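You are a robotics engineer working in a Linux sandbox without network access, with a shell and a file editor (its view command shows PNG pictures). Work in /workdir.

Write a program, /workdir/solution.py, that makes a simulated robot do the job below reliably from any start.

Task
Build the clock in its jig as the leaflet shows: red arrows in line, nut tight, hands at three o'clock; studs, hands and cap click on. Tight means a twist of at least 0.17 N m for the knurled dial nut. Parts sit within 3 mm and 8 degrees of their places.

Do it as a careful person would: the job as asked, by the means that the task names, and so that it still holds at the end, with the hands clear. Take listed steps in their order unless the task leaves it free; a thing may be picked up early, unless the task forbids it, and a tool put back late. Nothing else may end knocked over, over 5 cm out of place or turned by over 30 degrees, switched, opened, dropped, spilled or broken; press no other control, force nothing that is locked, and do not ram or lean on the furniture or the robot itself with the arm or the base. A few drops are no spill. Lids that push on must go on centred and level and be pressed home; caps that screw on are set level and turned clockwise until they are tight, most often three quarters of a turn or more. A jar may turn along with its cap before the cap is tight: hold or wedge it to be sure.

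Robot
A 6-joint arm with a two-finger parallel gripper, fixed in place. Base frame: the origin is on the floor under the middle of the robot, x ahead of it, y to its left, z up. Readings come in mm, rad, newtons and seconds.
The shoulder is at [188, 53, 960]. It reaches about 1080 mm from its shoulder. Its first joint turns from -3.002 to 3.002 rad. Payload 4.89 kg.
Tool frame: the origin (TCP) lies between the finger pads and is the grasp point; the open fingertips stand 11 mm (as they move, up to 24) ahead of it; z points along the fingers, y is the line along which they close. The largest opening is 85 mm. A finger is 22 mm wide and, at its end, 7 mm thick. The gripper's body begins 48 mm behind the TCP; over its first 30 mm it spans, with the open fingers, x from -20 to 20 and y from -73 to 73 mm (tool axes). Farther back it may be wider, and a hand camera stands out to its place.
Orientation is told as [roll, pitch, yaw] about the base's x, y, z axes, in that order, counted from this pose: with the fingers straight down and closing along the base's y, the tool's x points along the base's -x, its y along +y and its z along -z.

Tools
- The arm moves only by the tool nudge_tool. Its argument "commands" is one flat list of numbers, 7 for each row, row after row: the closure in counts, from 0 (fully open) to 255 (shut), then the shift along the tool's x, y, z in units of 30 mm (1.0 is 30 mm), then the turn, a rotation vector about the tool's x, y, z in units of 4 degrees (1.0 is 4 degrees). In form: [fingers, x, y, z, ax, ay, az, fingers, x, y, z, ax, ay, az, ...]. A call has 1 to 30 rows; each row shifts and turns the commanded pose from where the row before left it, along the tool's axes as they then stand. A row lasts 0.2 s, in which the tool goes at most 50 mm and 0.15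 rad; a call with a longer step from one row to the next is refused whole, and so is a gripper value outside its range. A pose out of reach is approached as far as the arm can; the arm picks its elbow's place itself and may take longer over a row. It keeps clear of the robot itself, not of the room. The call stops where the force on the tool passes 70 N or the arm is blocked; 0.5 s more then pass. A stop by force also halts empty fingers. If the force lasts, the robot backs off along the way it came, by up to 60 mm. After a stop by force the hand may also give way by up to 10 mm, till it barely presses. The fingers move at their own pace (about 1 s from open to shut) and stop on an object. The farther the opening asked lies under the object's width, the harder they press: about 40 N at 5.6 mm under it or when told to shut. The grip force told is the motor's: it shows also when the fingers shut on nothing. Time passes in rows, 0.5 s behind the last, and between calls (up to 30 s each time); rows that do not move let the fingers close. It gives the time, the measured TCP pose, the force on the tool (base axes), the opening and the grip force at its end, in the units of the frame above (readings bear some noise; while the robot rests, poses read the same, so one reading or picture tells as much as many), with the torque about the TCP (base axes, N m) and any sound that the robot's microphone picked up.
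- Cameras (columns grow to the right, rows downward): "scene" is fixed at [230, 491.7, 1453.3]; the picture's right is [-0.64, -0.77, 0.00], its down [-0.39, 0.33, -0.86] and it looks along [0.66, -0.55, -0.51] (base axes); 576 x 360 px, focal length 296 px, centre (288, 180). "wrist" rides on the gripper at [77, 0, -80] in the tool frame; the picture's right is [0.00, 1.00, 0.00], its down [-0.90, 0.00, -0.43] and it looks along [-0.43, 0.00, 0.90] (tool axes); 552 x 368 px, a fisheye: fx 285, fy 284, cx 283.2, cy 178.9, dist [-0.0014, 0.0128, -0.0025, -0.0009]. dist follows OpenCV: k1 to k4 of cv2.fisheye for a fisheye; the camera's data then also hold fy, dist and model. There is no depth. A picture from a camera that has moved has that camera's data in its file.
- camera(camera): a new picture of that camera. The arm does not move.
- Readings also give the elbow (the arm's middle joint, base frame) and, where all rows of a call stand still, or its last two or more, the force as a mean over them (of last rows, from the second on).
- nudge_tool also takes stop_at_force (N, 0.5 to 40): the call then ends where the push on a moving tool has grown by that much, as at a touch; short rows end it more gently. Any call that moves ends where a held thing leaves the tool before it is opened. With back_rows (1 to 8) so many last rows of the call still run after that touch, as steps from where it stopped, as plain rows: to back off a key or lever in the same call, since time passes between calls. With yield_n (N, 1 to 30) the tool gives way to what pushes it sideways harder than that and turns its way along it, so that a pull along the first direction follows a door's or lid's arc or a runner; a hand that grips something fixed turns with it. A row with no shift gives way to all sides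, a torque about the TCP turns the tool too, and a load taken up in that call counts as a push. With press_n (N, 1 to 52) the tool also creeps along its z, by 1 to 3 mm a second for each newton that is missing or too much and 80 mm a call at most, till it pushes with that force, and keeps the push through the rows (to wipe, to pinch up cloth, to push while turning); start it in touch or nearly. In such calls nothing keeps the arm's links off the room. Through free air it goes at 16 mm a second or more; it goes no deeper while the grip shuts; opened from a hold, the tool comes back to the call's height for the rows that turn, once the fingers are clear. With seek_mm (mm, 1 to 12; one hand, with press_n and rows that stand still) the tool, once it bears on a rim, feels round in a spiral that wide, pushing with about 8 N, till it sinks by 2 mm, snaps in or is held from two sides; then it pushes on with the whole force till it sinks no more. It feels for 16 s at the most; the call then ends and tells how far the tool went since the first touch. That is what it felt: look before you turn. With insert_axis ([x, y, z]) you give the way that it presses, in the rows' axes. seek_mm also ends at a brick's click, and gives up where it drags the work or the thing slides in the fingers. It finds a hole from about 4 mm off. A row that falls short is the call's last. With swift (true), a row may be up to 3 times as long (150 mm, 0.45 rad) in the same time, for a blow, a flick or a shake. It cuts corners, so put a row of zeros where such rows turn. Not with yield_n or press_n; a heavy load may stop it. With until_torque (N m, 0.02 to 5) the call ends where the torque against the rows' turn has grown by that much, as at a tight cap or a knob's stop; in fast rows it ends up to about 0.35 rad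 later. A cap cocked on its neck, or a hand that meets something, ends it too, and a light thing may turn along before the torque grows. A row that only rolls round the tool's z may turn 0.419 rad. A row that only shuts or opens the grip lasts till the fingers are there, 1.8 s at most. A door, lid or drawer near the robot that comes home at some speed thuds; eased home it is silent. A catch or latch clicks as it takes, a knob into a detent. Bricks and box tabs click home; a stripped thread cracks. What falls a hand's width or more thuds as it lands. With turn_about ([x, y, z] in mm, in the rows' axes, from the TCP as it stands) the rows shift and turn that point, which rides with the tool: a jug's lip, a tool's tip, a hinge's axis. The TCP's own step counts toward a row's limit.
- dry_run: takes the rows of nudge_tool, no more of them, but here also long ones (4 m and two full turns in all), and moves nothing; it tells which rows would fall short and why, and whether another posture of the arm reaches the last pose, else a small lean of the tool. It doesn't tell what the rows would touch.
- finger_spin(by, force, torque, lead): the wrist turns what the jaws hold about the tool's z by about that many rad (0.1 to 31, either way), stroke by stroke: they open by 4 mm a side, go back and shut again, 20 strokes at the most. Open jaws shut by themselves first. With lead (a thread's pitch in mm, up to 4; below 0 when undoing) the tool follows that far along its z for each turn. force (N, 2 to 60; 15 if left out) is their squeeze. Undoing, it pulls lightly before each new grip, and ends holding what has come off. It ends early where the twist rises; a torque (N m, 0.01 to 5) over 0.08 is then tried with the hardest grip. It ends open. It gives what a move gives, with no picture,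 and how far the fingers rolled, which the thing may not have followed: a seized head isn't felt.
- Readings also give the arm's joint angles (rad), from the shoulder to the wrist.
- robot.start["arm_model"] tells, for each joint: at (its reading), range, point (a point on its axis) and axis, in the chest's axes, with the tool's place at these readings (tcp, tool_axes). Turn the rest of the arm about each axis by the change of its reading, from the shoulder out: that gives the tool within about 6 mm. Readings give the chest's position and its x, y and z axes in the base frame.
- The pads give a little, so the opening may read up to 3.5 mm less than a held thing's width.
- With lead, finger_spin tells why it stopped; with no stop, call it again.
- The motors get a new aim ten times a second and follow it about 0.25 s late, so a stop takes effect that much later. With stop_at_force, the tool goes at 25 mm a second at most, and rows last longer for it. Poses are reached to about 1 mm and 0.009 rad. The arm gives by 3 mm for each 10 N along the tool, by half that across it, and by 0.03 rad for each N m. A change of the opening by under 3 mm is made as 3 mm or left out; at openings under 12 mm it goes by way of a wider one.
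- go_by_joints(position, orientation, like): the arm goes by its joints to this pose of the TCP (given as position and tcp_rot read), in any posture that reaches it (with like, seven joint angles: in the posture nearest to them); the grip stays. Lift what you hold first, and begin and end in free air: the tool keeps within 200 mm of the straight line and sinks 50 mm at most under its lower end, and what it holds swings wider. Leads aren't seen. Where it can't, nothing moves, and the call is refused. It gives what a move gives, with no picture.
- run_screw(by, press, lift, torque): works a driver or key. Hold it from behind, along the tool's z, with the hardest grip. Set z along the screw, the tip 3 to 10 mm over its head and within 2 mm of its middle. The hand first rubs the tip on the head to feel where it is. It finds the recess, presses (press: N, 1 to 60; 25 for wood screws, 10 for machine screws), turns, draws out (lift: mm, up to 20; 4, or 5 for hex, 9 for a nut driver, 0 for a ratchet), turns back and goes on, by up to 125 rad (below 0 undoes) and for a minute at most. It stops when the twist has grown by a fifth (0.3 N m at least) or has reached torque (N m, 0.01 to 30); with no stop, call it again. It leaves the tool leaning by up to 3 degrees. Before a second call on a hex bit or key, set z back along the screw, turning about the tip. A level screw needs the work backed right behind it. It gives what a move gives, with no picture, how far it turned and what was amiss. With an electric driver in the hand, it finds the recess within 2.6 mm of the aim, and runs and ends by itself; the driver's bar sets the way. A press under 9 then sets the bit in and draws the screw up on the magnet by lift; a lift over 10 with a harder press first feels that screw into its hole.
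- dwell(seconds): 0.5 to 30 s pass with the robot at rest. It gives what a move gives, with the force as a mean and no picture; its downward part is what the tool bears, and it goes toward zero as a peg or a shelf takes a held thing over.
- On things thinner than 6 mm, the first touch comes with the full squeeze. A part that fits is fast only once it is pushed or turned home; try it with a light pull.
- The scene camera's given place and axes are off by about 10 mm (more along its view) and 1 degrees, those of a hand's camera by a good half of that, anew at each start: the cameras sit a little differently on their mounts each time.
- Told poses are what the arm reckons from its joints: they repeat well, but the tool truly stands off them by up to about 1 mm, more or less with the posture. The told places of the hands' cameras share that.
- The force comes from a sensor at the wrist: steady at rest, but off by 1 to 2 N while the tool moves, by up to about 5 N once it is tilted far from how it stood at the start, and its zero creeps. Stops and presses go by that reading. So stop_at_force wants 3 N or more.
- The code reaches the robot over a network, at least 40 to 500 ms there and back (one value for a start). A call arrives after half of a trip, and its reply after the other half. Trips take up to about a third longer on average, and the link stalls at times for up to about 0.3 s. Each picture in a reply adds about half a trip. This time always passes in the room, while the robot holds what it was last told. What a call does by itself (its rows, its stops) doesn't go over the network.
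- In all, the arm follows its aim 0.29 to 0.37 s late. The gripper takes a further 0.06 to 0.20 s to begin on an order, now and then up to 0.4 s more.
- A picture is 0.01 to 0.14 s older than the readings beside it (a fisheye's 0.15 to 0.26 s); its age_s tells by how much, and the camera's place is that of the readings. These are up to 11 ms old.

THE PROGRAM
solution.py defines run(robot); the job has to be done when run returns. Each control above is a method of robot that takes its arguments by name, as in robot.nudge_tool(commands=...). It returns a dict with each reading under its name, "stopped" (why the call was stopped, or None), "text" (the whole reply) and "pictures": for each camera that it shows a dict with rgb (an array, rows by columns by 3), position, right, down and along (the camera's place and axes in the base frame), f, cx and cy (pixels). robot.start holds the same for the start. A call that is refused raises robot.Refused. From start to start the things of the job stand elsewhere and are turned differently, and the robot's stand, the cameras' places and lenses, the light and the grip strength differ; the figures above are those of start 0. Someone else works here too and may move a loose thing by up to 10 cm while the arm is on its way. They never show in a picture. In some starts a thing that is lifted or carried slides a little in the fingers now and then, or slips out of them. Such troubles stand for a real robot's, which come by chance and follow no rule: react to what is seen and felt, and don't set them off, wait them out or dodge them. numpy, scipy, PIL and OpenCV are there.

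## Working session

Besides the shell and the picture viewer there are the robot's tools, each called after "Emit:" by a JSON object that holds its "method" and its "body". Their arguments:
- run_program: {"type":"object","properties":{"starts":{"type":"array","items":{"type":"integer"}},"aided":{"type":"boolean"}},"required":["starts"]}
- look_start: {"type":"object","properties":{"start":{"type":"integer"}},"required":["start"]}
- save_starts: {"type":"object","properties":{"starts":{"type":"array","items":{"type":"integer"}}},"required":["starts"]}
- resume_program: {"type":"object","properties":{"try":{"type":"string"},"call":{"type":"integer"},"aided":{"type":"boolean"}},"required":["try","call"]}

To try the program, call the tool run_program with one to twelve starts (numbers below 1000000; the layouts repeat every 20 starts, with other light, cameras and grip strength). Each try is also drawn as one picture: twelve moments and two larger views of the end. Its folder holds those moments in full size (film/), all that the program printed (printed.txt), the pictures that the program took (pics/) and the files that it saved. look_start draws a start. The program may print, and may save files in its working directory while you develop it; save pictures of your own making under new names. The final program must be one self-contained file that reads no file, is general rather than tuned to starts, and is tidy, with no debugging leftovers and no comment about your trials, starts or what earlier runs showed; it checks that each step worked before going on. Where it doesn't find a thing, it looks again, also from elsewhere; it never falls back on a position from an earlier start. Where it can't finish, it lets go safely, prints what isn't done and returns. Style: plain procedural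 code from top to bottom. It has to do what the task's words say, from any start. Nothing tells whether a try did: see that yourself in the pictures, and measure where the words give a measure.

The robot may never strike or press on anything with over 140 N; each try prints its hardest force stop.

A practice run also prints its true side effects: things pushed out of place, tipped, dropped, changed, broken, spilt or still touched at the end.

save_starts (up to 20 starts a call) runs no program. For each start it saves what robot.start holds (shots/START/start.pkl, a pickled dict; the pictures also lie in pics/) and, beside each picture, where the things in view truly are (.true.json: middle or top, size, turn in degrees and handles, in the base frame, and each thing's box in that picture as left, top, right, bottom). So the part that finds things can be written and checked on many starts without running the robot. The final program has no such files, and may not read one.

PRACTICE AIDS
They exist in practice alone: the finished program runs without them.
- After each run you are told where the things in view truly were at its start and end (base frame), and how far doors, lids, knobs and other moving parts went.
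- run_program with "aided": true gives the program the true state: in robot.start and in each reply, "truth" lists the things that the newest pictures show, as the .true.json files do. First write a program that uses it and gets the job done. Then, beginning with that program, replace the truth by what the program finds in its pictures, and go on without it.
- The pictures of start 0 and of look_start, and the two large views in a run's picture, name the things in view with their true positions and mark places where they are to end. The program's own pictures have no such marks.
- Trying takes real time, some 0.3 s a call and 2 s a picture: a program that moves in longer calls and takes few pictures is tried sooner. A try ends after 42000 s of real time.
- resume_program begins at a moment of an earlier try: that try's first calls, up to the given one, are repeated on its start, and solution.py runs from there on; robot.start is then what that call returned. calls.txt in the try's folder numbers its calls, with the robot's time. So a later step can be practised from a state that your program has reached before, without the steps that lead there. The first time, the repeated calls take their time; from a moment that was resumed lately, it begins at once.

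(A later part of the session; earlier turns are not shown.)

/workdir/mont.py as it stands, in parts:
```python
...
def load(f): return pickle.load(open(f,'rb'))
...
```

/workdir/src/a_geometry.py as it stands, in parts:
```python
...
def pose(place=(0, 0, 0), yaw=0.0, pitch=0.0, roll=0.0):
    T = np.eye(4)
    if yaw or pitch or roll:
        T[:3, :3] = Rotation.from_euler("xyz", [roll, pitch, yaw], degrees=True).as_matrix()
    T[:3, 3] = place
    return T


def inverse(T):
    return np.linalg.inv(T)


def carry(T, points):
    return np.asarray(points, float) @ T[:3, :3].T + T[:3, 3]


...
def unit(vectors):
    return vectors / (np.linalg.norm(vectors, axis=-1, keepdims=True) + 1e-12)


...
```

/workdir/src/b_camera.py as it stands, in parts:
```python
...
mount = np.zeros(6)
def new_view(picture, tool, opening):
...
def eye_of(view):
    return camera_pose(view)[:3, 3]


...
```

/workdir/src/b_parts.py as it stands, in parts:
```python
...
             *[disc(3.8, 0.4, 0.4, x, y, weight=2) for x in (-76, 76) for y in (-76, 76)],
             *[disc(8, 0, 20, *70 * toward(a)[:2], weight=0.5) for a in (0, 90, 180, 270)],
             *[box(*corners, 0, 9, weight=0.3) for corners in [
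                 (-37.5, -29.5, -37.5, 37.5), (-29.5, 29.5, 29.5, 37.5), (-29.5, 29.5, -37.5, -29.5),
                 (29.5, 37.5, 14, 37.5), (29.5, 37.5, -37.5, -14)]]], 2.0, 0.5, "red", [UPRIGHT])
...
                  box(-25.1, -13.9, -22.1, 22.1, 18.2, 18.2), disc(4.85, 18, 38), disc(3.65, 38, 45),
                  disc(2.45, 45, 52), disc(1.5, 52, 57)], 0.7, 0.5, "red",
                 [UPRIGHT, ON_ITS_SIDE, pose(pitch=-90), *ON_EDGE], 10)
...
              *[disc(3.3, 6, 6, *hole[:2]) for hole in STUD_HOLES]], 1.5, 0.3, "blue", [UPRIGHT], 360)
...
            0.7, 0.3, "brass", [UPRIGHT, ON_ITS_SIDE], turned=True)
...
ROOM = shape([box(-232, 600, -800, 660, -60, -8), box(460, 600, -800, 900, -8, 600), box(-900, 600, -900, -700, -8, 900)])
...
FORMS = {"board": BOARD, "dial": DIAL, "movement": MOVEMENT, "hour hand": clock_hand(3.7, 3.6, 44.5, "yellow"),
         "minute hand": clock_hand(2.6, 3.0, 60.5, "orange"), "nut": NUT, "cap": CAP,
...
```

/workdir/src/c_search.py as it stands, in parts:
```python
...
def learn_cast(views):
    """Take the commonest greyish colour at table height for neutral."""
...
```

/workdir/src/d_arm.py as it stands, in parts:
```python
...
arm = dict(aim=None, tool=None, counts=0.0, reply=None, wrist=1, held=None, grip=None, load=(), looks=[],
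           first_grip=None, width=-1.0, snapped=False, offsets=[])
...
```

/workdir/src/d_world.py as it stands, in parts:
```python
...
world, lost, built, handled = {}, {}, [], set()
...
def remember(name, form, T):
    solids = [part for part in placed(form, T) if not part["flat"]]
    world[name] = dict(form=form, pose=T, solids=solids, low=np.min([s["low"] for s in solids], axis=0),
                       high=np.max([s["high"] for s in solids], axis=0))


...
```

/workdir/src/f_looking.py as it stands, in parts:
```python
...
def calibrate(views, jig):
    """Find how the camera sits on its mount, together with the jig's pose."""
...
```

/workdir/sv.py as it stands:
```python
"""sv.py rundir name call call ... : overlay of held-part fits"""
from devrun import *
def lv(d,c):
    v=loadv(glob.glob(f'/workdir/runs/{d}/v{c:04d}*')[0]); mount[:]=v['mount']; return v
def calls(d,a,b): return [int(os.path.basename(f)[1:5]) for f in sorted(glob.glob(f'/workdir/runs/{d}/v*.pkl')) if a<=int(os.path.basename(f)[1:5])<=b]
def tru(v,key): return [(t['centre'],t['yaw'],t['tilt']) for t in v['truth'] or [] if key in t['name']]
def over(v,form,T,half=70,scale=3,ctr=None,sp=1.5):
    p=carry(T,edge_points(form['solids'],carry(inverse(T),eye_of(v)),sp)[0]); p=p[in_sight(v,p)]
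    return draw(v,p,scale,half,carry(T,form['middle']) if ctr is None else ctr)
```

Emit:
{"method": "run_program", "body": {"starts": [200,203,206,207]}}

```text
start 200: the program ran to its end; ended at 4342 s after 2146 calls; force stops 0; side effects: none; picture: runs/030_start200/film.png
truly, at the start (base frame, mm): clock movement middle [561.0, -322.0, 768.0], turned -19.0 degrees; clock hanger middle [564.0, -187.0, 745.0], turned 133.0 degrees; poured dial middle [635.0, 55.0, 771.0], turned -40.0 degrees; knurled dial nut middle [658.0, -465.0, 744.0], turned 8.0 degrees; twelve stud middle [716.0, -192.0, 755.0], turned -138.0 degrees; hour stud middle [838.0, -597.0, 747.0], turned 72.0 degrees; hour stud middle [615.0, -433.0, 747.0], turned 71.0 degrees; hour stud middle [662.0, -592.0, 747.0], turned 128.0 degrees; short hour hand middle [779.0, -451.0, 759.0], turned -95.0 degrees; long minute hand middle [782.0, -528.0, 759.0], turned -95.0 degrees; centre cap middle [697.0, -324.0, 745.0], turned -40.0 degrees
truly, at the end (base frame, mm): clock movement middle [710.0, -200.0, 776.0], turned -89.0 degrees; poured dial middle [710.0, -200.0, 771.0], turned -90.0 degrees; knurled dial nut middle [710.0, -200.0, 778.0], turned -4.0 degrees; hour stud middle [711.0, -270.0, 777.0], turned -122.0 degrees; hour stud middle [605.0, -170.0, 747.0], turned -174.0 degrees; hour stud middle [640.0, -200.0, 777.0], turned -171.0 degrees; short hour hand middle [779.0, -451.0, 759.0], turned -95.0 degrees; long minute hand middle [782.0, -528.0, 759.0], turned -95.0 degrees; centre cap middle [697.0, -324.0, 745.0], turned -40.0 degrees; clock parts board middle [769.0, -457.0, 753.0], turned -95.0 degrees; clock leaflet middle [956.0, -299.0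, 873.0], turned -89.0 degrees
movement: the arm was stopped on its way (stopped in row 13: the held thing left the tool; the commanded pose is now the measured one)
brass stud C: the arm was stopped on its way (stopped in row 8: the held thing left the tool; the commanded pose is now the measured one)
brass stud C: there is no room to take the brass stud C
brass stud C: there is no room to take the brass stud C
brass stud C: there is no room to take the brass stud C
brass stud C: there is no room to take the brass stud C
brass stud C: there is no room to take the brass stud C
brass stud C: there is no room to take the brass stud C
brass stud C: there is no room to take the brass stud C
Stopped: the brass stud C keeps failing. Not done: brass stud C, hour hand, minute hand, cap.

start 203: the program ran to its end; ended at 1533 s after 694 calls; force stops 0; side effects: none; picture: runs/030_start203/film.png
truly, at the start (base frame, mm): clock movement middle [611.0, -612.0, 768.0], turned 122.0 degrees; clock hanger middle [846.0, -298.0, 745.0], turned -26.0 degrees; poured dial middle [750.0, 60.0, 771.0], turned -30.0 degrees; twelve stud middle [823.0, -370.0, 747.0], turned 134.0 degrees; hour stud middle [601.0, -166.0, 747.0], turned -52.0 degrees; hour stud middle [691.0, -640.0, 747.0], turned -17.0 degrees; hour stud middle [644.0, -473.0, 747.0], turned -130.0 degrees; centre cap middle [579.0, -376.0, 746.0], turned 46.0 degrees
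truly, at the end (base frame, mm): poured dial middle [710.0, -200.0, 771.0], turned -91.0 degrees; knurled dial nut middle [710.0, -200.0, 778.0], turned -69.0 degrees; twelve stud middle [780.0, -201.0, 777.0], turned 59.0 degrees; hour stud middle [709.0, -270.0, 777.0], turned -106.0 degrees; hour stud middle [640.0, -199.0, 777.0], turned 137.0 degrees; hour stud middle [711.0, -130.0, 777.0], turned 50.0 degrees; short hour hand middle [709.0, -219.0, 789.0], turned -91.0 degrees; long minute hand middle [736.0, -200.0, 796.0], turned -91.0 degrees; centre cap middle [710.0, -200.0, 805.0], turned 65.0 degrees; dial rest middle [750.0, 61.0, 754.0], turned -55.0 degrees; clock leaflet middle [1026.0, -296.0, 873.0], turned -86.0 degrees; clock parts board middle [806.0, -515.0, 753.0], turned -81.0 degrees
The clock is built.

start 206: the program ran to its end; ended at 1596 s after 796 calls; force stops 0; side effects: none; picture: runs/030_start206/film.png
truly, at the start (base frame, mm): clock movement middle [796.0, -300.0, 768.0], turned -67.0 degrees; clock hanger middle [839.0, -387.0, 753.0], turned -174.0 degrees; poured dial middle [685.0, 58.0, 771.0], turned -81.0 degrees; knurled dial nut middle [603.0, -209.0, 744.0], turned -109.0 degrees; twelve stud middle [828.0, -123.0, 755.0], turned 177.0 degrees; hour stud middle [836.0, -172.0, 755.0], turned 147.0 degrees; hour stud middle [744.0, -103.0, 755.0], turned 145.0 degrees; short hour hand middle [799.0, -452.0, 759.0], turned -91.0 degrees; long minute hand middle [806.0, -529.0, 759.0], turned -91.0 degrees; centre cap middle [632.0, -314.0, 746.0], turned -31.0 degrees
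truly, at the end (base frame, mm): poured dial middle [761.0, -149.0, 771.0], turned -92.0 degrees; knurled dial nut middle [761.0, -150.0, 778.0], turned -95.0 degrees; twelve stud middle [831.0, -152.0, 777.0], turned -25.0 degrees; hour stud middle [691.0, -147.0, 777.0], turned -145.0 degrees; hour stud middle [764.0, -80.0, 777.0], turned 50.0 degrees; hour stud middle [758.0, -219.0, 777.0], turned -101.0 degrees; short hour hand middle [759.0, -168.0, 789.0], turned -94.0 degrees; long minute hand middle [787.0, -151.0, 796.0], turned -93.0 degrees; centre cap middle [761.0, -150.0, 805.0], turned -32.0 degrees; dial rest middle [684.0, 58.0, 754.0], turned -106.0 degrees; clock leaflet middle [1020.0, -276.0, 873.0], turned -95.0 degrees; clock parts board middle [788.0, -459.0, 753.0], turned -91.0 degrees
hanger: the fingers closed to 0.0 mm on the hanger
The clock is built.

start 207: the program ran to its end; ended at 1577 s after 742 calls; force stops 0; side effects: none; picture: runs/030_start207/film.png
truly, at the start (base frame, mm): clock movement middle [654.0, -523.0, 768.0], turned 28.0 degrees; clock hanger middle [699.0, -126.0, 760.0], turned 7.0 degrees; poured dial middle [716.0, 87.0, 771.0], turned -84.0 degrees; knurled dial nut middle [653.0, -328.0, 744.0], turned -168.0 degrees; twelve stud middle [722.0, -354.0, 747.0], turned 148.0 degrees; hour stud middle [793.0, -216.0, 755.0], turned -122.0 degrees; hour stud middle [676.0, -318.0, 747.0], turned 127.0 degrees; short hour hand middle [803.0, -505.0, 759.0], turned -74.0 degrees; long minute hand middle [832.0, -577.0, 759.0], turned -74.0 degrees; centre cap middle [516.0, -531.0, 745.0], turned 12.0 degrees
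truly, at the end (base frame, mm): poured dial middle [710.0, -200.0, 771.0], turned -90.0 degrees; knurled dial nut middle [710.0, -200.0, 778.0], turned 145.0 degrees; twelve stud middle [780.0, -199.0, 777.0], turned 58.0 degrees; hour stud middle [710.0, -270.0, 777.0], turned -48.0 degrees; hour stud middle [640.0, -200.0, 777.0], turned -125.0 degrees; hour stud middle [710.0, -130.0, 777.0], turned -1.0 degrees; short hour hand middle [710.0, -219.0, 789.0], turned -89.0 degrees; long minute hand middle [737.0, -200.0, 796.0], turned -90.0 degrees; centre cap middle [710.0, -200.0, 805.0], turned 73.0 degrees; clock leaflet middle [1014.0, -323.0, 873.0], turned -84.0 degrees; dial rest middle [716.0, 87.0, 754.0], turned -109.0 degrees; clock parts board middle [795.0, -514.0, 753.0], turned -75.0 degrees
The clock is built.
```

View /workdir/runs/030_start200/film.png

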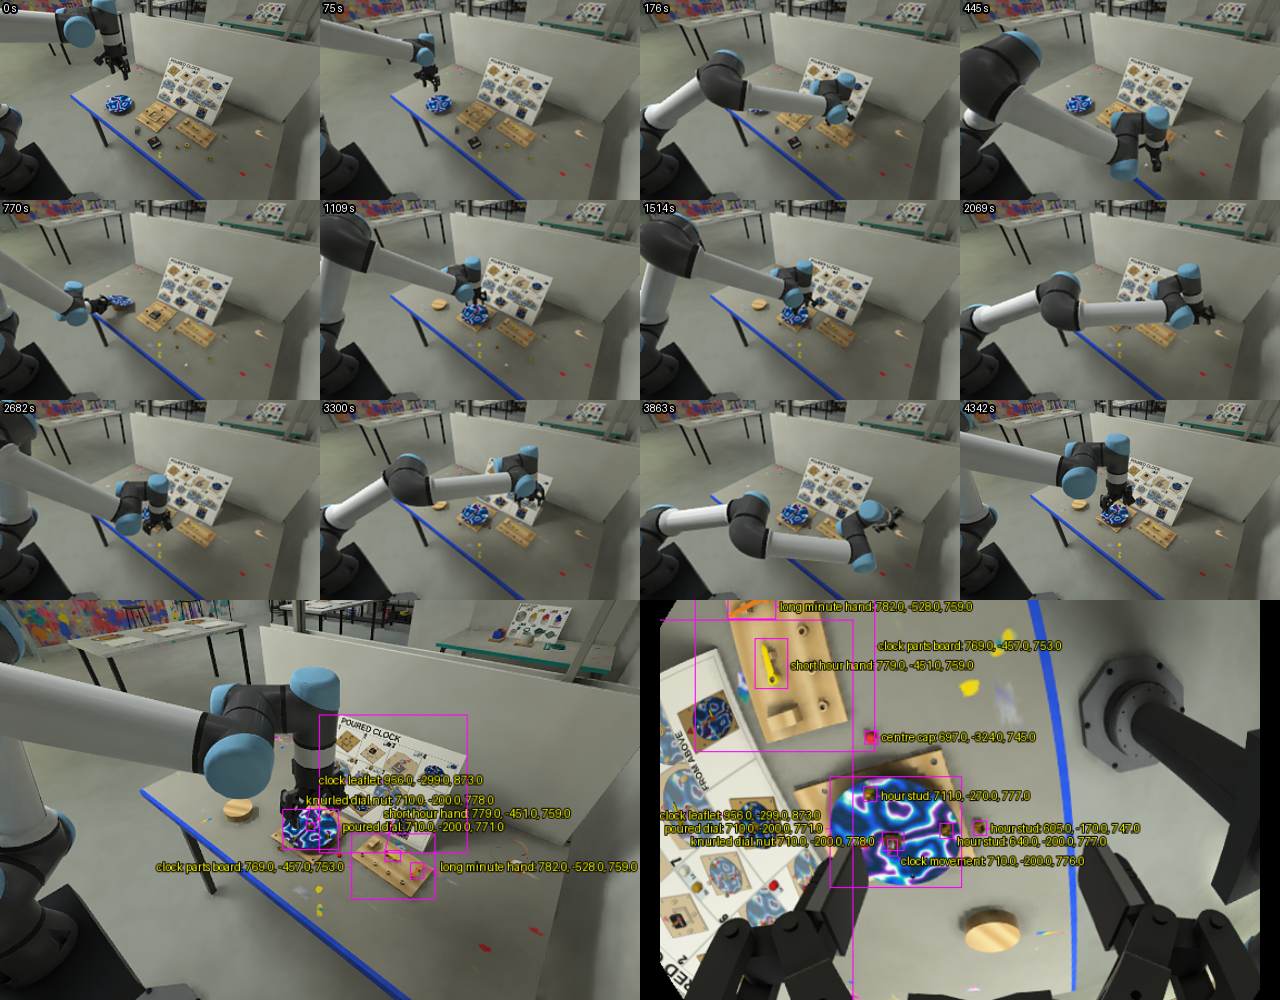

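```bash
cd /workdir && cp solution.py fallback_030.py && ls runs/030_start200 | head; ls runs/030_start200/pics | wc -l; ls runs/030_start200/pics | tail -4; sed -n '700,706p' runs/030_start200/calls.txt; f=$(ls runs/030_start200/pics/*.json 2>/dev/null | tail -1); cat $f | head -c 700
```

```text
calls.txt
film
film.png
pics
printed.txt
solution.py
1306
994_wrist.json
994_wrist.png
997_wrist.json
997_wrist.png
700 1570.1 s camera
701 1575.2 s nudge_tool
702 1576.5 s dwell
703 1576.7 s camera
704 1582.6 s nudge_tool
705 1583.8 s dwell
706 1584.0 s camera
{"position": [609.2, -233.7, 880.4], "right": [-0.9991, -0.043, -0.0026], "down": [-0.0388, 0.8731, 0.4861], "along": [-0.0187, 0.4858, -0.8739], "f": 285.0, "cx": 283.2, "cy": 178.9, "fy": 284.0, "dist": [-0.0014, 0.0128, -0.0025, -0.0009], "model": "fisheye", "age_s": 0.188}
```

```bash
cd /workdir && cat > pv.py <<'E'
"""views from the pics of a run without dev logging"""
from sv import *
import json
from PIL import Image
_v=lv('026_start121',3); OFF=inverse(_v['tool'])@_v['told']
def nums(d): return sorted(int(os.path.basename(f).split('_')[0]) for f in glob.glob(f'/workdir/runs/{d}/pics/*_wrist.png'))
def pv(d,n,op=85.0):
    b=glob.glob(f'/workdir/runs/{d}/pics/*{n:03d}_wrist.png'); b=[x for x in b if int(os.path.basename(x).split('_')[0])==n][0]
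    p=json.load(open(b[:-3]+'json')); p['rgb']=np.array(Image.open(b).convert('RGB'))
    v=new_view(p,np.eye(4),op); v['tool']=v['told']@inverse(OFF); v['call']=n; return v
def bench(d,jig):
    ns=[n for n in nums(d) if n>0][:11]; vs=[pv(d,n) for n in ns]; learn_cast(vs[:3]); mount[:]=0; world.clear()
    J,q=calibrate(vs[3:]+vs[:3],pose((*jig,748))); remember('jig',JIG,J); remember('room',ROOM,J); arm['wrist']=1; return J,q
E
cat > t4.py <<'E'
from pv import *
d='030_start200'
print(bench(d,(710,-200)))
remember('movement',MOVEMENT,pose((710,-200,748))); remember('dial',DIAL,pose((710,-200,768))); remember('nut',NUT,pose((710,-200,774)))
for n,p in (('white stud',(780,-200)),('brass stud A',(710,-270)),('brass stud B',(640,-200))): remember(n,FORMS[n],pose((*p,774)))
built[:]=['movement','dial','nut','white stud','brass stud A','brass stud B']; handled.add('brass stud C')
P=np.array([605,-170,747.])
near=[]
for n in nums(d):
    if n<690: continue
    v=pv(d,n); e=eye_of(v); ax=carry(v['tool'],np.array([77,0,-80])+145*unit(np.array([-.36,0,.93])))
    near.append((n,np.round(ax).astype(int)))
print(' '.join(f'{n}:{a[0]},{a[1]}' for n,a in near if a[2]<790 and n<1250))
E
python3 t4.py
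```

```text
(array([[   1.  ,   -0.  ,   -0.  ,  710.31],
       [   0.  ,    1.  ,    0.  , -200.17],
       [   0.  ,   -0.  ,    1.  ,  748.69],
       [   0.  ,    0.  ,    0.  ,    1.  ]]), np.float64(0.8265301197057184))
690:624,-408 697:625,-406 704:711,-198 707:710,-202 716:641,-203 719:641,-202 722:642,-202 725:713,-271 728:712,-271 732:713,-272 762:607,-174 765:606,-173 768:607,-173 771:574,-346 775:573,-346 778:574,-347 834:574,-347 837:573,-347 840:574,-346 843:781,-432 846:780,-432 849:781,-432 912:574,-348 915:573,-347 918:573,-349 924:709,-203 927:710,-199 936:573,-347 939:573,-347 942:574,-346 945:711,-270 948:711,-271 951:711,-271 982:573,-348 985:573,-347 988:574,-347 991:606,-172 994:605,-172 997:607,-174 1053:574,-347 1056:575,-347 1059:576,-347 1062:643,-199 1065:642,-200 1068:642,-200 1131:574,-348 1134:573,-349 1137:574,-350 1142:709,-202 1145:711,-198 1155:572,-349 1158:572,-348 1161:573,-348 1164:712,-271 1167:711,-272 1170:711,-273 1200:574,-348 1203:575,-346 1206:574,-348 1209:606,-173 1212:605,-172 1216:606,-174
```

```bash
cd /workdir && ls && wc -l src/* && cat pv.py t4.py
```

```text
__pycache__
build.py
cal0.py
data.py
dev.py
devrun.py
dims.py
ed.py
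fallback_030.py
final.py
geo.py
hist.py
lg.sh
lib.py
mk.sh
mont.py
o1.txt
o2.txt
p1.py
pics
plan.py
pv.py
runs
shots
solution.py
src
src_v1
src_v2
start0
sv.py
t1.py
t2.py
t3.py
t4.py
t5.py
tg.py
tgrip.py
tplan.py
v
  178 src/a_geometry.py
   69 src/b_camera.py
   74 src/b_parts.py
   90 src/c_fitting.py
  143 src/c_search.py
   54 src/d_arm.py
  114 src/d_world.py
  151 src/e_motion.py
  244 src/f_looking.py
  254 src/g_grasps.py
  252 src/h_handling.py
  347 src/i_steps.py
 1970 total
"""views from the pics of a run without dev logging"""
from sv import *
import json
from PIL import Image
_v=lv('026_start121',3); OFF=inverse(_v['tool'])@_v['told']
def nums(d): return sorted(int(os.path.basename(f).split('_')[0]) for f in glob.glob(f'/workdir/runs/{d}/pics/*_wrist.png'))
def pv(d,n,op=85.0):
    b=glob.glob(f'/workdir/runs/{d}/pics/*{n:03d}_wrist.png'); b=[x for x in b if int(os.path.basename(x).split('_')[0])==n][0]
    p=json.load(open(b[:-3]+'json')); p['rgb']=np.array(Image.open(b).convert('RGB'))
    v=new_view(p,np.eye(4),op); v['tool']=v['told']@inverse(OFF); v['call']=n; return v
def bench(d,jig):
    ns=[n for n in nums(d) if n>0][:11]; vs=[pv(d,n) for n in ns]; learn_cast(vs[:3]); mount[:]=0; world.clear()
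    J,q=calibrate(vs[3:]+vs[:3],pose((*jig,748))); remember('jig',JIG,J); remember('room',ROOM,J); arm['wrist']=1; return J,q
from pv import *
d='030_start200'
print(bench(d,(710,-200)))
remember('movement',MOVEMENT,pose((710,-200,748))); remember('dial',DIAL,pose((710,-200,768))); remember('nut',NUT,pose((710,-200,774)))
for n,p in (('white stud',(780,-200)),('brass stud A',(710,-270)),('brass stud B',(640,-200))): remember(n,FORMS[n],pose((*p,774)))
built[:]=['movement','dial','nut','white stud','brass stud A','brass stud B']; handled.add('brass stud C')
P=np.array([605,-170,747.])
near=[]
for n in nums(d):
    if n<690: continue
    v=pv(d,n); e=eye_of(v); ax=carry(v['tool'],np.array([77,0,-80])+145*unit(np.array([-.36,0,.93])))
    near.append((n,np.round(ax).astype(int)))
print(' '.join(f'{n}:{a[0]},{a[1]}' for n,a in near if a[2]<790 and n<1250))
```

```bash
cd /workdir && cat src/a_geometry.py src/b_camera.py src/b_parts.py src/c_fitting.py
```

```text
from functools import lru_cache
from itertools import product

import cv2
import numpy as np
from scipy.spatial.transform import Rotation

# ---------------------------------------------------------------- poses
# A pose is a 4 x 4 matrix. Lengths are in mm, angles in degrees.

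UP = np.array([0.0, 0.0, 1.0])


def pose(place=(0, 0, 0), yaw=0.0, pitch=0.0, roll=0.0):
    T = np.eye(4)
    if yaw or pitch or roll:
        T[:3, :3] = Rotation.from_euler("xyz", [roll, pitch, yaw], degrees=True).as_matrix()
    T[:3, 3] = place
    return T


def inverse(T):
    return np.linalg.inv(T)


def carry(T, points):
    return np.asarray(points, float) @ T[:3, :3].T + T[:3, 3]


def shifted(T, by):
    return pose(by) @ T


def stepped(T, step):
    """T moved by three shifts and three turns (rad) along the base axes, about its own origin."""
    out = T.copy()
    out[:3, :3] = cv2.Rodrigues(np.array(step[3:6], float))[0] @ T[:3, :3]
    out[:3, 3] += step[:3]
    return out


def turned_about(point, axis, angle):
    """The motion that turns things about an axis through a point."""
    return stepped(pose(point), np.r_[0, 0, 0, np.radians(angle) * np.asarray(axis)]) @ pose(-np.asarray(point))


def turn_between(A, B):
    """The rotation vector (rad, base axes) that leads from A to B."""
    return Rotation.from_matrix(B[:3, :3] @ A[:3, :3].T).as_rotvec()


def angle_between(A, B):
    return np.degrees(np.linalg.norm(turn_between(A, B)))


def gap(A, B):
    return np.linalg.norm(A[:3, 3] - B[:3, 3])


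def heading(vector):
    return np.degrees(np.arctan2(vector[1], vector[0]))


def toward(yaw):
    return np.array([np.cos(np.radians(yaw)), np.sin(np.radians(yaw)), 0.0])


def wrap(angle):
    return (angle + 180.0) % 360.0 - 180.0


def tilt_of(T):
    return np.degrees(np.arccos(np.clip(T[2, 2], -1, 1)))


def unit(vectors):
    return vectors / (np.linalg.norm(vectors, axis=-1, keepdims=True) + 1e-12)


FINGERS_DOWN = pose(pitch=180)


def hand_pose(place, yaw=0.0, pitch=0.0, roll=0.0):
    """A tool pose. At yaw 0 the camera is on the robot's side; pitch below 0 points the fingers ahead."""
    return pose(place, yaw, pitch, roll) @ FINGERS_DOWN


def told_angles(T):
    """A tool pose's roll, pitch and yaw (rad), as the robot tells them."""
    return Rotation.from_matrix((T @ FINGERS_DOWN)[:3, :3]).as_euler("xyz").tolist()


# ---------------------------------------------------------------- shapes
# A shape is a set of convex solids. It is matched to pictures by its edges.


def solid(outline, low, high, weight=1.0, smooth=False, top=None, paint=False, frame=None):
    """An upright prism on an anticlockwise outline. Without height it is a flat mark.

    weight tells how plainly its edges show, paint whether it has the shape's colour.
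    """
    outline = np.array(outline, float)
    top = outline if top is None else np.array(top, float)
    n = len(outline)
    flat = high == low
    corners = np.vstack([np.c_[outline, np.full(n, low)], np.c_[top, np.full(n, high + 0.01 * flat)]])
    if frame is not None:
        corners = carry(frame, corners)
    i = np.arange(n)
    j = (i + 1) % n
    sides = unit(np.cross(corners[j] - corners[i], corners[i + n] - corners[i]))
    lid = UP if frame is None else frame[:3, 2]
    normals = np.vstack([sides, -lid, lid])
    offsets = np.sum(normals * corners[np.r_[i, 0, n]], axis=1)
    crease = 1.0 if flat else 0.4
    edges = [np.c_[i + n, j + n, i, np.full(n, n + 1), np.full(n, crease)]]
    if not flat:
        edges.append(np.c_[i, j, i, np.full(n, n), np.full(n, crease)])
        edges.append(np.c_[i, i + n, (i - 1) % n, i, np.full(n, 0.0 if smooth else crease)])
    return dict(corners=corners, normals=normals, offsets=offsets, edges=np.vstack(edges),
                low=corners.min(axis=0), high=corners.max(axis=0), weight=weight, flat=flat, paint=paint)


def circle(radius, x=0.0, y=0.0):
    angles = np.linspace(0, 2 * np.pi, 72 if radius > 30 else 24, endpoint=False)
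    return np.c_[x + radius * np.cos(angles), y + radius * np.sin(angles)]


def disc(radius, low, high, x=0.0, y=0.0, top_radius=None, **options):
    top = None if top_radius is None else circle(top_radius, x, y)
    return solid(circle(radius, x, y), low, high, smooth=True, top=top, **options)


def box(x0, x1, y0, y1, low, high, **options):
    return solid([(x0, y0), (x1, y0), (x1, y1), (x0, y1)], low, high, **options)


def arrow(base, tip, half_width, level, **options):
    return solid([(base, -half_width), (tip, 0), (base, half_width)], level, level, **options)


def hidden(solids, points, eye):
    """Which points lie in or behind one of the solids, seen from the eye."""
    out = np.zeros(len(points), bool)
    low, high = np.vstack([points, eye]).min(axis=0), np.vstack([points, eye]).max(axis=0)
    for s in solids:
        if s["flat"] or (s["low"] > high).any() or (s["high"] < low).any():
            continue
        start = points @ s["normals"].T - s["offsets"] + 0.05
        slope = (eye - points) @ s["normals"].T
        cross = -start / np.where(np.abs(slope) < 1e-9, 1e-9, slope)
        enter = np.where(slope < 0, cross, 0).max(axis=1).clip(0)
        leave = np.where(slope >= 0, cross, 1).min(axis=1)
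        out |= enter < leave
    return out


def edge_points(solids, eye, spacing):
    """Points on the edges that the eye sees, with their directions and weights, in the shape's frame."""
    found = []
    for s in solids:
        if s["weight"] == 0:
            continue
        a, b, one, other = s["edges"][:, :4].astype(int).T
        front = s["normals"] @ eye > s["offsets"]
        weight = np.where(front[one] != front[other], 1.0, s["edges"][:, 4] * front[one]) * s["weight"]
        if s["flat"]:
            weight = np.full(len(a), s["weight"] * front[-1])
        span = s["corners"][b] - s["corners"][a]
        length = np.linalg.norm(span, axis=1)
        count = np.where(weight > 0, np.ceil(length / spacing), 0).astype(int)
        edge = np.repeat(np.arange(len(a)), count)
        share = (np.arange(len(edge)) - np.repeat(np.cumsum(count) - count, count) + 0.5) / count[edge]
        points = s["corners"][a[edge]] + span[edge] * share[:, None]
        found.append(np.c_[points, unit(span[edge]), weight[edge] * length[edge] / count[edge]])
    found = np.vstack(found)
    found = found[~hidden(solids, found[:, :3], eye)]
    return found[:, :3], found[:, 3:6], found[:, 6]
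# ---------------------------------------------------------------- the wrist camera

# How the camera truly sits against its told place: three shifts and three turns.
mount = np.zeros(6)


def new_view(picture, tool, opening):
    left, _, right = np.linalg.svd(np.array([picture["right"], picture["down"], picture["along"]], float).T)
    told = np.eye(4)
    told[:3, :3] = left @ right
    told[:3, 3] = picture["position"]
    rgb = np.asarray(picture["rgb"], np.uint8)
    return dict(rgb=rgb, smooth=cv2.GaussianBlur(rgb.astype(np.float32), (0, 0), 0.6), told=told, tool=tool, opening=opening,
                focal=np.array([picture["f"], picture["fy"]]), dist=np.array(picture["dist"]),
                centre=np.array([picture["cx"], picture["cy"]]))


def camera_pose(view, error=None):
    return view["told"] @ stepped(np.eye(4), mount if error is None else error)


def eye_of(view):
    return camera_pose(view)[:3, 3]


def project(view, points, error=None):
    q = carry(inverse(camera_pose(view, error)), points)
    off_axis = np.hypot(q[..., 0], q[..., 1]) + 1e-9
    angle = np.arctan2(off_axis, q[..., 2])
    bent = angle * np.polyval(np.r_[view["dist"][::-1], 1], np.minimum(angle, 1.6) ** 2)
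    return q[..., :2] * (bent / off_axis)[..., None] * view["focal"] + view["centre"]


def sample(image, pixels):
    pixels = pixels.astype(np.float32)
    return cv2.remap(image, pixels[..., 0], pixels[..., 1], cv2.INTER_LINEAR, borderMode=cv2.BORDER_REPLICATE)


@lru_cache(maxsize=64)
def gripper_solids(opening, margin=0.0):
    """The fingers, their links and the body, in the tool's frame."""
    half, tip = opening / 2, fingertip(opening)
    parts = []
    for side in (0, 180):
        # Outlines are given in the tool's y and z and are drawn out along its x.
        frame = pose(yaw=side) @ pose(yaw=90, roll=90)
        pad = [(half, tip + margin), (half, tip - 38), (half + 8 + margin, tip - 38),
               (half + 8 + margin, tip + margin)]
        back = [(half + 6, tip - 6), (half + 6, tip - 40), (half + 24 + margin, tip - 40), (half + 9 + margin, tip - 6)]
        links = [(half, tip - 36), (4, -85), (70, -95), (max(66, half + 34), tip - 58), (half + 24, tip - 36)]
        parts += [solid(pad, -11 - margin, 11 + margin, frame=frame), solid(back, -9 - margin, 9 + margin, frame=frame),
                  solid(links, -20 - margin, 20 + margin, frame=frame)]
    return parts + [box(-24, 24, -40, 40, -90, -46)]


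def fingertip(opening):
    """How far the fingertips stand ahead of the TCP."""
    return 11 + np.sqrt(57.5 ** 2 - (opening / 2 - 5.6) ** 2) - 44.1


def in_sight(view, points, margin=1.5):
    """Which points lie inside the picture and not behind the gripper."""
    pixels = project(view, points)
    rows, columns = view["rgb"].shape[:2]
    inside = (pixels > 3).all(axis=1) & (pixels < [columns - 4, rows - 4]).all(axis=1)
    inside &= np.linalg.norm(pixels - view["centre"], axis=1) < 300
    to_tool = inverse(view["tool"])
    return inside & ~hidden(gripper_solids(view["opening"], margin), carry(to_tool, points),
                            carry(to_tool, eye_of(view)))
# ---------------------------------------------------------------- the things of the job

# Heights over the floor.
TABLE, PLATE, DIAL_FACE, SHAFT_TIP = 740.0, 748.0, 774.0, 805.0
# How high over the dial the nut rests on its thread before it is turned.
NUT_ON_THREAD = 5.7


def shape(solids, spacing=1.0, shading=0.5, paint="red", rests=(), turn=30, turned=False):
    """rests: how it can lie, the usual way first; turn: the step of yaw in a search; turned: it is alike all round its z."""
    corners = np.vstack([part["corners"] for part in solids])
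    middle = (corners.min(axis=0) + corners.max(axis=0)) / 2
    rests = [shifted(T, -carry(T, middle) * [1, 1, 0] - carry(T, corners)[:, 2].min() * UP) for T in rests]
    return dict(solids=solids, spacing=spacing, shading=shading, paint=paint, rests=rests, turn=turn, turned=turned,
                middle=middle, corners=corners, size=np.linalg.norm((corners - middle)[:, :2], axis=1).max())


UPRIGHT, ON_ITS_SIDE, UPSIDE_DOWN = pose(), pose(pitch=90), pose(roll=180)
ON_EDGE = [pose(roll=90), pose(roll=-90)]


def clock_hand(hole, half_width, length, paint):
    blade = [(5.5, -half_width), (length - 8, -half_width), (length, 0), (length - 8, half_width), (5.5, half_width)]
    solids = [disc(6.6, 0, 7, paint=True), disc(hole, 7, 7), disc(hole, 0, 0, frame=UPSIDE_DOWN),
              solid(blade, 5.6, 7, paint=True)]
    return shape(solids, 0.7, 0.15, paint, [pose(pitch=np.degrees(5.6 / (length - 6.6))), UPSIDE_DOWN, *ON_EDGE], 6)


# The jig's and the board's origins lie on their tops; x points to twelve o'clock.
JIG = shape([box(-87.5, 125.5, -87.5, 87.5, -8, 0), arrow(98, 122, 14, 0.3, weight=2, paint=True),
             *[disc(3.8, 0.4, 0.4, x, y, weight=2) for x in (-76, 76) for y in (-76, 76)],
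             *[disc(8, 0, 20, *70 * toward(a)[:2], weight=0.5) for a in (0, 90, 180, 270)],
             *[box(*corners, 0, 9, weight=0.3) for corners in [
                 (-37.5, -29.5, -37.5, 37.5), (-29.5, 29.5, 29.5, 37.5), (-29.5, 29.5, -37.5, -29.5),
                 (29.5, 37.5, 14, 37.5), (29.5, 37.5, -37.5, -14)]]], 2.0, 0.5, "red", [UPRIGHT])
BOARD = shape([box(-72, 52, -125, 75, -8, 0, paint=True), box(-15, 25, 41, 59, 0, 18, weight=0.5),
               *[disc(6, 0, 8, -50, y, weight=0.5) for y in (-85, -40, 5, 50)],
               *[disc(3, 8, 8, -50, y) for y in (-85, -40, 5, 50)],
               box(-8, 8, -31, -23, 0, 14, weight=0), box(13, 21, -103, -87, 0, 14, weight=0)],
              2.0, 0.5, "wood", [UPRIGHT], 5)
MOVEMENT = shape([box(-27.6, 27.6, -27.6, 27.6, 0, 18), arrow(14, 26.2, 8.2, 18.2, weight=2, paint=True),
                  box(-25.1, -13.9, -22.1, 22.1, 18.2, 18.2), disc(4.85, 18, 38), disc(3.65, 38, 45),
                  disc(2.45, 45, 52), disc(1.5, 52, 57)], 0.7, 0.5, "red",
                 [UPRIGHT, ON_ITS_SIDE, pose(pitch=-90), *ON_EDGE], 10)
# The hanger's origin is the underside of its big hole; x points to its tail.
HANGER = shape([solid([(-12, -7.5), (-7.5, -12), (30.5, -12), (30.5, 12), (-7.5, 12), (-12, 7.5)], 0, 1.5),
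                box(29, 30.5, -12, 12, -17, 0),
                solid([(29, -12), (44, -12), (52, -4), (52, 4), (44, 12), (29, 12)], -17, -15.5),
                disc(5.1, 1.5, 1.5), disc(5.1, 0, 0, frame=UPSIDE_DOWN),
                disc(2.8, -15.5, -15.5, x=43), disc(2.8, 17, 17, x=43, frame=UPSIDE_DOWN)],
               1.0, 1.0, "red", [pose(pitch=-22.5), UPSIDE_DOWN, *ON_EDGE], 10)
STUD_HOLES = [70 * toward(a) for a in (0, -90, 180, 90)]
DIAL = shape([disc(85, 0, 6, paint=True), arrow(44.5, 56.3, 6.2, 6.3, weight=2), disc(5.15, 6, 6),
              *[disc(3.3, 6, 6, *hole[:2]) for hole in STUD_HOLES]], 1.5, 0.3, "blue", [UPRIGHT], 360)
DIAL_REST = shape([disc(48, -28, 0)])
NUT = shape([disc(11.85, 0, 9, paint=True), disc(5.1, 9, 9, weight=0.5), disc(5.1, 0, 0, weight=0.5, frame=UPSIDE_DOWN)],
            0.7, 0.3, "brass", [UPRIGHT, ON_ITS_SIDE], turned=True)
# A stud's origin is the underside of its head.
STUD = shape([disc(6.9, 0, 9.6, paint=True), disc(6.9, 9.6, 12, top_radius=3.9, paint=True), disc(2.8, -5.6, 0, paint=True)],
             0.7, 0.3, "brass", [ON_ITS_SIDE, UPSIDE_DOWN], turned=True)
CAP = shape([disc(6.45, 0, 8.3, paint=True), disc(6.45, 8.3, 10.8, top_radius=5.1, paint=True),
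             disc(1.6, 0, 0, frame=UPSIDE_DOWN)], 0.7, 0.3, "red", [UPRIGHT, ON_ITS_SIDE, UPSIDE_DOWN], turned=True)
# The leaflet's origin is the middle of its foot; it leans back along x.
LEAFLET = shape([solid([(0, 0), (3, 0), (127, 265), (124, 265)], -210, 210, frame=pose(roll=90)),
                 solid([(2, 0), (193, 0), (126, 265)], -210, 210, weight=0, frame=pose(roll=90))], 4.0, 0.6)
LEAFLET_FOOT = shape([box(0, 15, -210, 210, 0, 0, paint=True)], 4.0, 0.6, "white")
# The table with the partition behind it and the wall beside it, from the jig's origin.
ROOM = shape([box(-232, 600, -800, 660, -60, -8), box(460, 600, -800, 900, -8, 600), box(-900, 600, -900, -700, -8, 900)])

# The loose things, in the order in which they are searched for.
BRASS_STUDS = ["brass stud A", "brass stud B", "brass stud C"]
FORMS = {"board": BOARD, "dial": DIAL, "movement": MOVEMENT, "hour hand": clock_hand(3.7, 3.6, 44.5, "yellow"),
         "minute hand": clock_hand(2.6, 3.0, 60.5, "orange"), "nut": NUT, "cap": CAP,
         **{name: STUD for name in BRASS_STUDS}, "white stud": dict(STUD, paint="white", shading=0.6), "hanger": HANGER}
# ---------------------------------------------------------------- matching shapes to pictures


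def edge_strength(step, colour, level, shading):
    """How strongly a step between two colours speaks for an edge.

    A change of hue counts in full. A change of brightness, which may be a shadow, counts by the share `shading`.
    """
    hue = np.cross(step, colour) / level ** 2
    return np.concatenate([hue, shading * step.sum(axis=-1, keepdims=True) / (np.sqrt(3) * level)], axis=-1)


def trace_edges(view, shape, T, reach, blockers=()):
    """Look across each edge of the shape for the nearest clear edge in the picture."""
    eye = eye_of(view)
    distance = np.linalg.norm(eye - T[:3, 3])
    local, along, weight = edge_points(shape["solids"], carry(inverse(T), eye), max(distance / 140, shape["spacing"]))
    points = carry(T, local)
    keep = in_sight(view, points) & ~hidden(blockers, points, eye)
    seen = weight[keep].sum() / max(weight.sum(), 1e-9)
    if keep.sum() < 4:
        return None
    local, along, weight, points = local[keep], along[keep], weight[keep], points[keep]
    pixels = project(view, points)
    tangent = project(view, carry(T, local + 0.1 * along)) - pixels
    weight = weight * np.linalg.norm(tangent, axis=1) * 10
    across = unit(tangent)[:, ::-1] * [1, -1]
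    offsets = np.arange(-reach - 1.5, reach + 1.6, 0.5)
    line = pixels[:, None] + across[:, None] * offsets[None, :, None]
    sideways = unit(tangent)[:, None] * 0.8
    before, after = sample(view["smooth"], line - sideways), sample(view["smooth"], line + sideways)
    colours = (before + after) / 2
    level = np.linalg.norm(colours, axis=2).mean(axis=1)[:, None, None] + 30
    middle = colours[:, 2:-2]
    strength = np.linalg.norm(edge_strength((colours[:, 4:] - colours[:, :-4]), middle, level, shape["shading"]), axis=2)
    crosswise = np.linalg.norm(edge_strength((after - before)[:, 2:-2] * 1.25, middle, level, shape["shading"]), axis=2)
    offsets = offsets[2:-2]
    left, centre, right = strength[:, :-2], strength[:, 1:-1], strength[:, 2:]
    clear = (centre >= left) & (centre >= right) & (centre > 1.3 * crosswise[:, 1:-1])
    merit = clear * np.sqrt(centre) * np.exp(-0.5 * (offsets[1:-1] / (0.8 * reach)) ** 2)
    row, best = np.arange(len(pixels)), merit.argmax(axis=1)
    bend = (2 * centre - left - right)[row, best] + 1e-9
    offset = offsets[1:-1][best] + 0.25 * np.clip((right - left)[row, best] / bend, -1, 1)
    peak = (centre * clear)[row, best]
    return dict(view=view, local=local, across=across, target=pixels + across * offset[:, None], miss=offset,
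                weight=weight, trust=peak ** 2 / (peak ** 2 + 0.03 ** 2), seen=seen)


def edge_misses(traces, T, error=None):
    return np.concatenate([np.sum((project(t["view"], carry(T, t["local"]), error) - t["target"]) * t["across"], axis=1)
                           for t in traces])


def solve_robustly(misses, start, weight, prior, spread, scale):
    """Gauss-Newton steps on misses(x) in pixels, with outliers weighed down and x held near the prior."""
    x = start.copy()
    nudges = np.diag(np.minimum(spread, 1.0) * 1e-3)
    for _ in range(3):
        now = misses(x)
        slopes = np.stack([(misses(x + n) - now) / n.sum() for n in nudges], axis=1)
        w = weight / (1 + (now / scale) ** 2) ** 2
        hold = np.diag(1 / spread ** 2)
        x -= np.linalg.solve(slopes.T @ (slopes * w[:, None]) + hold, slopes.T @ (w * now) + hold @ (x - prior))
    return x


def support(traces):
    """The share of a shape's edges that the pictures bear out."""
    total = sum(t["weight"].sum() for t in traces)
    return sum((t["weight"] * t["trust"] * np.exp(-0.5 * (t["miss"] / 0.9) ** 2)).sum() for t in traces) / max(total, 1e-9)


def fit(views, shape, T, spread, reaches=(5, 3, 2, 2), blockers=(), axes=np.eye(3)):
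    """Refine a pose. spread: how far it may be off, in mm and degrees, along and about the axes.

    Returns the pose, the share of its edges in sight that is borne out, and the share that is in sight.
    """
    def moved(x):
        turn = axes @ x[3:]
        return stepped(T, np.r_[axes @ x[:3], turn - shape["turned"] * (turn @ T[:3, 2]) * T[:3, 2]])

    spread = np.array(spread, float) * [1, 1, 1, *[np.pi / 180] * 3]
    step, traces = np.zeros(6), []
    for reach in (*reaches, None):
        traces = [t for t in (trace_edges(v, shape, moved(step), reach or 2, blockers) for v in views) if t]
        if not traces or reach is None:
            break
        weight = np.concatenate([t["weight"] * t["trust"] for t in traces]) / 4
        step = solve_robustly(lambda x: edge_misses(traces, moved(x)), step, weight, 0 * step, spread, 0.5 * reach)
    return moved(step), support(traces), max((t["seen"] for t in traces), default=0.0)
```

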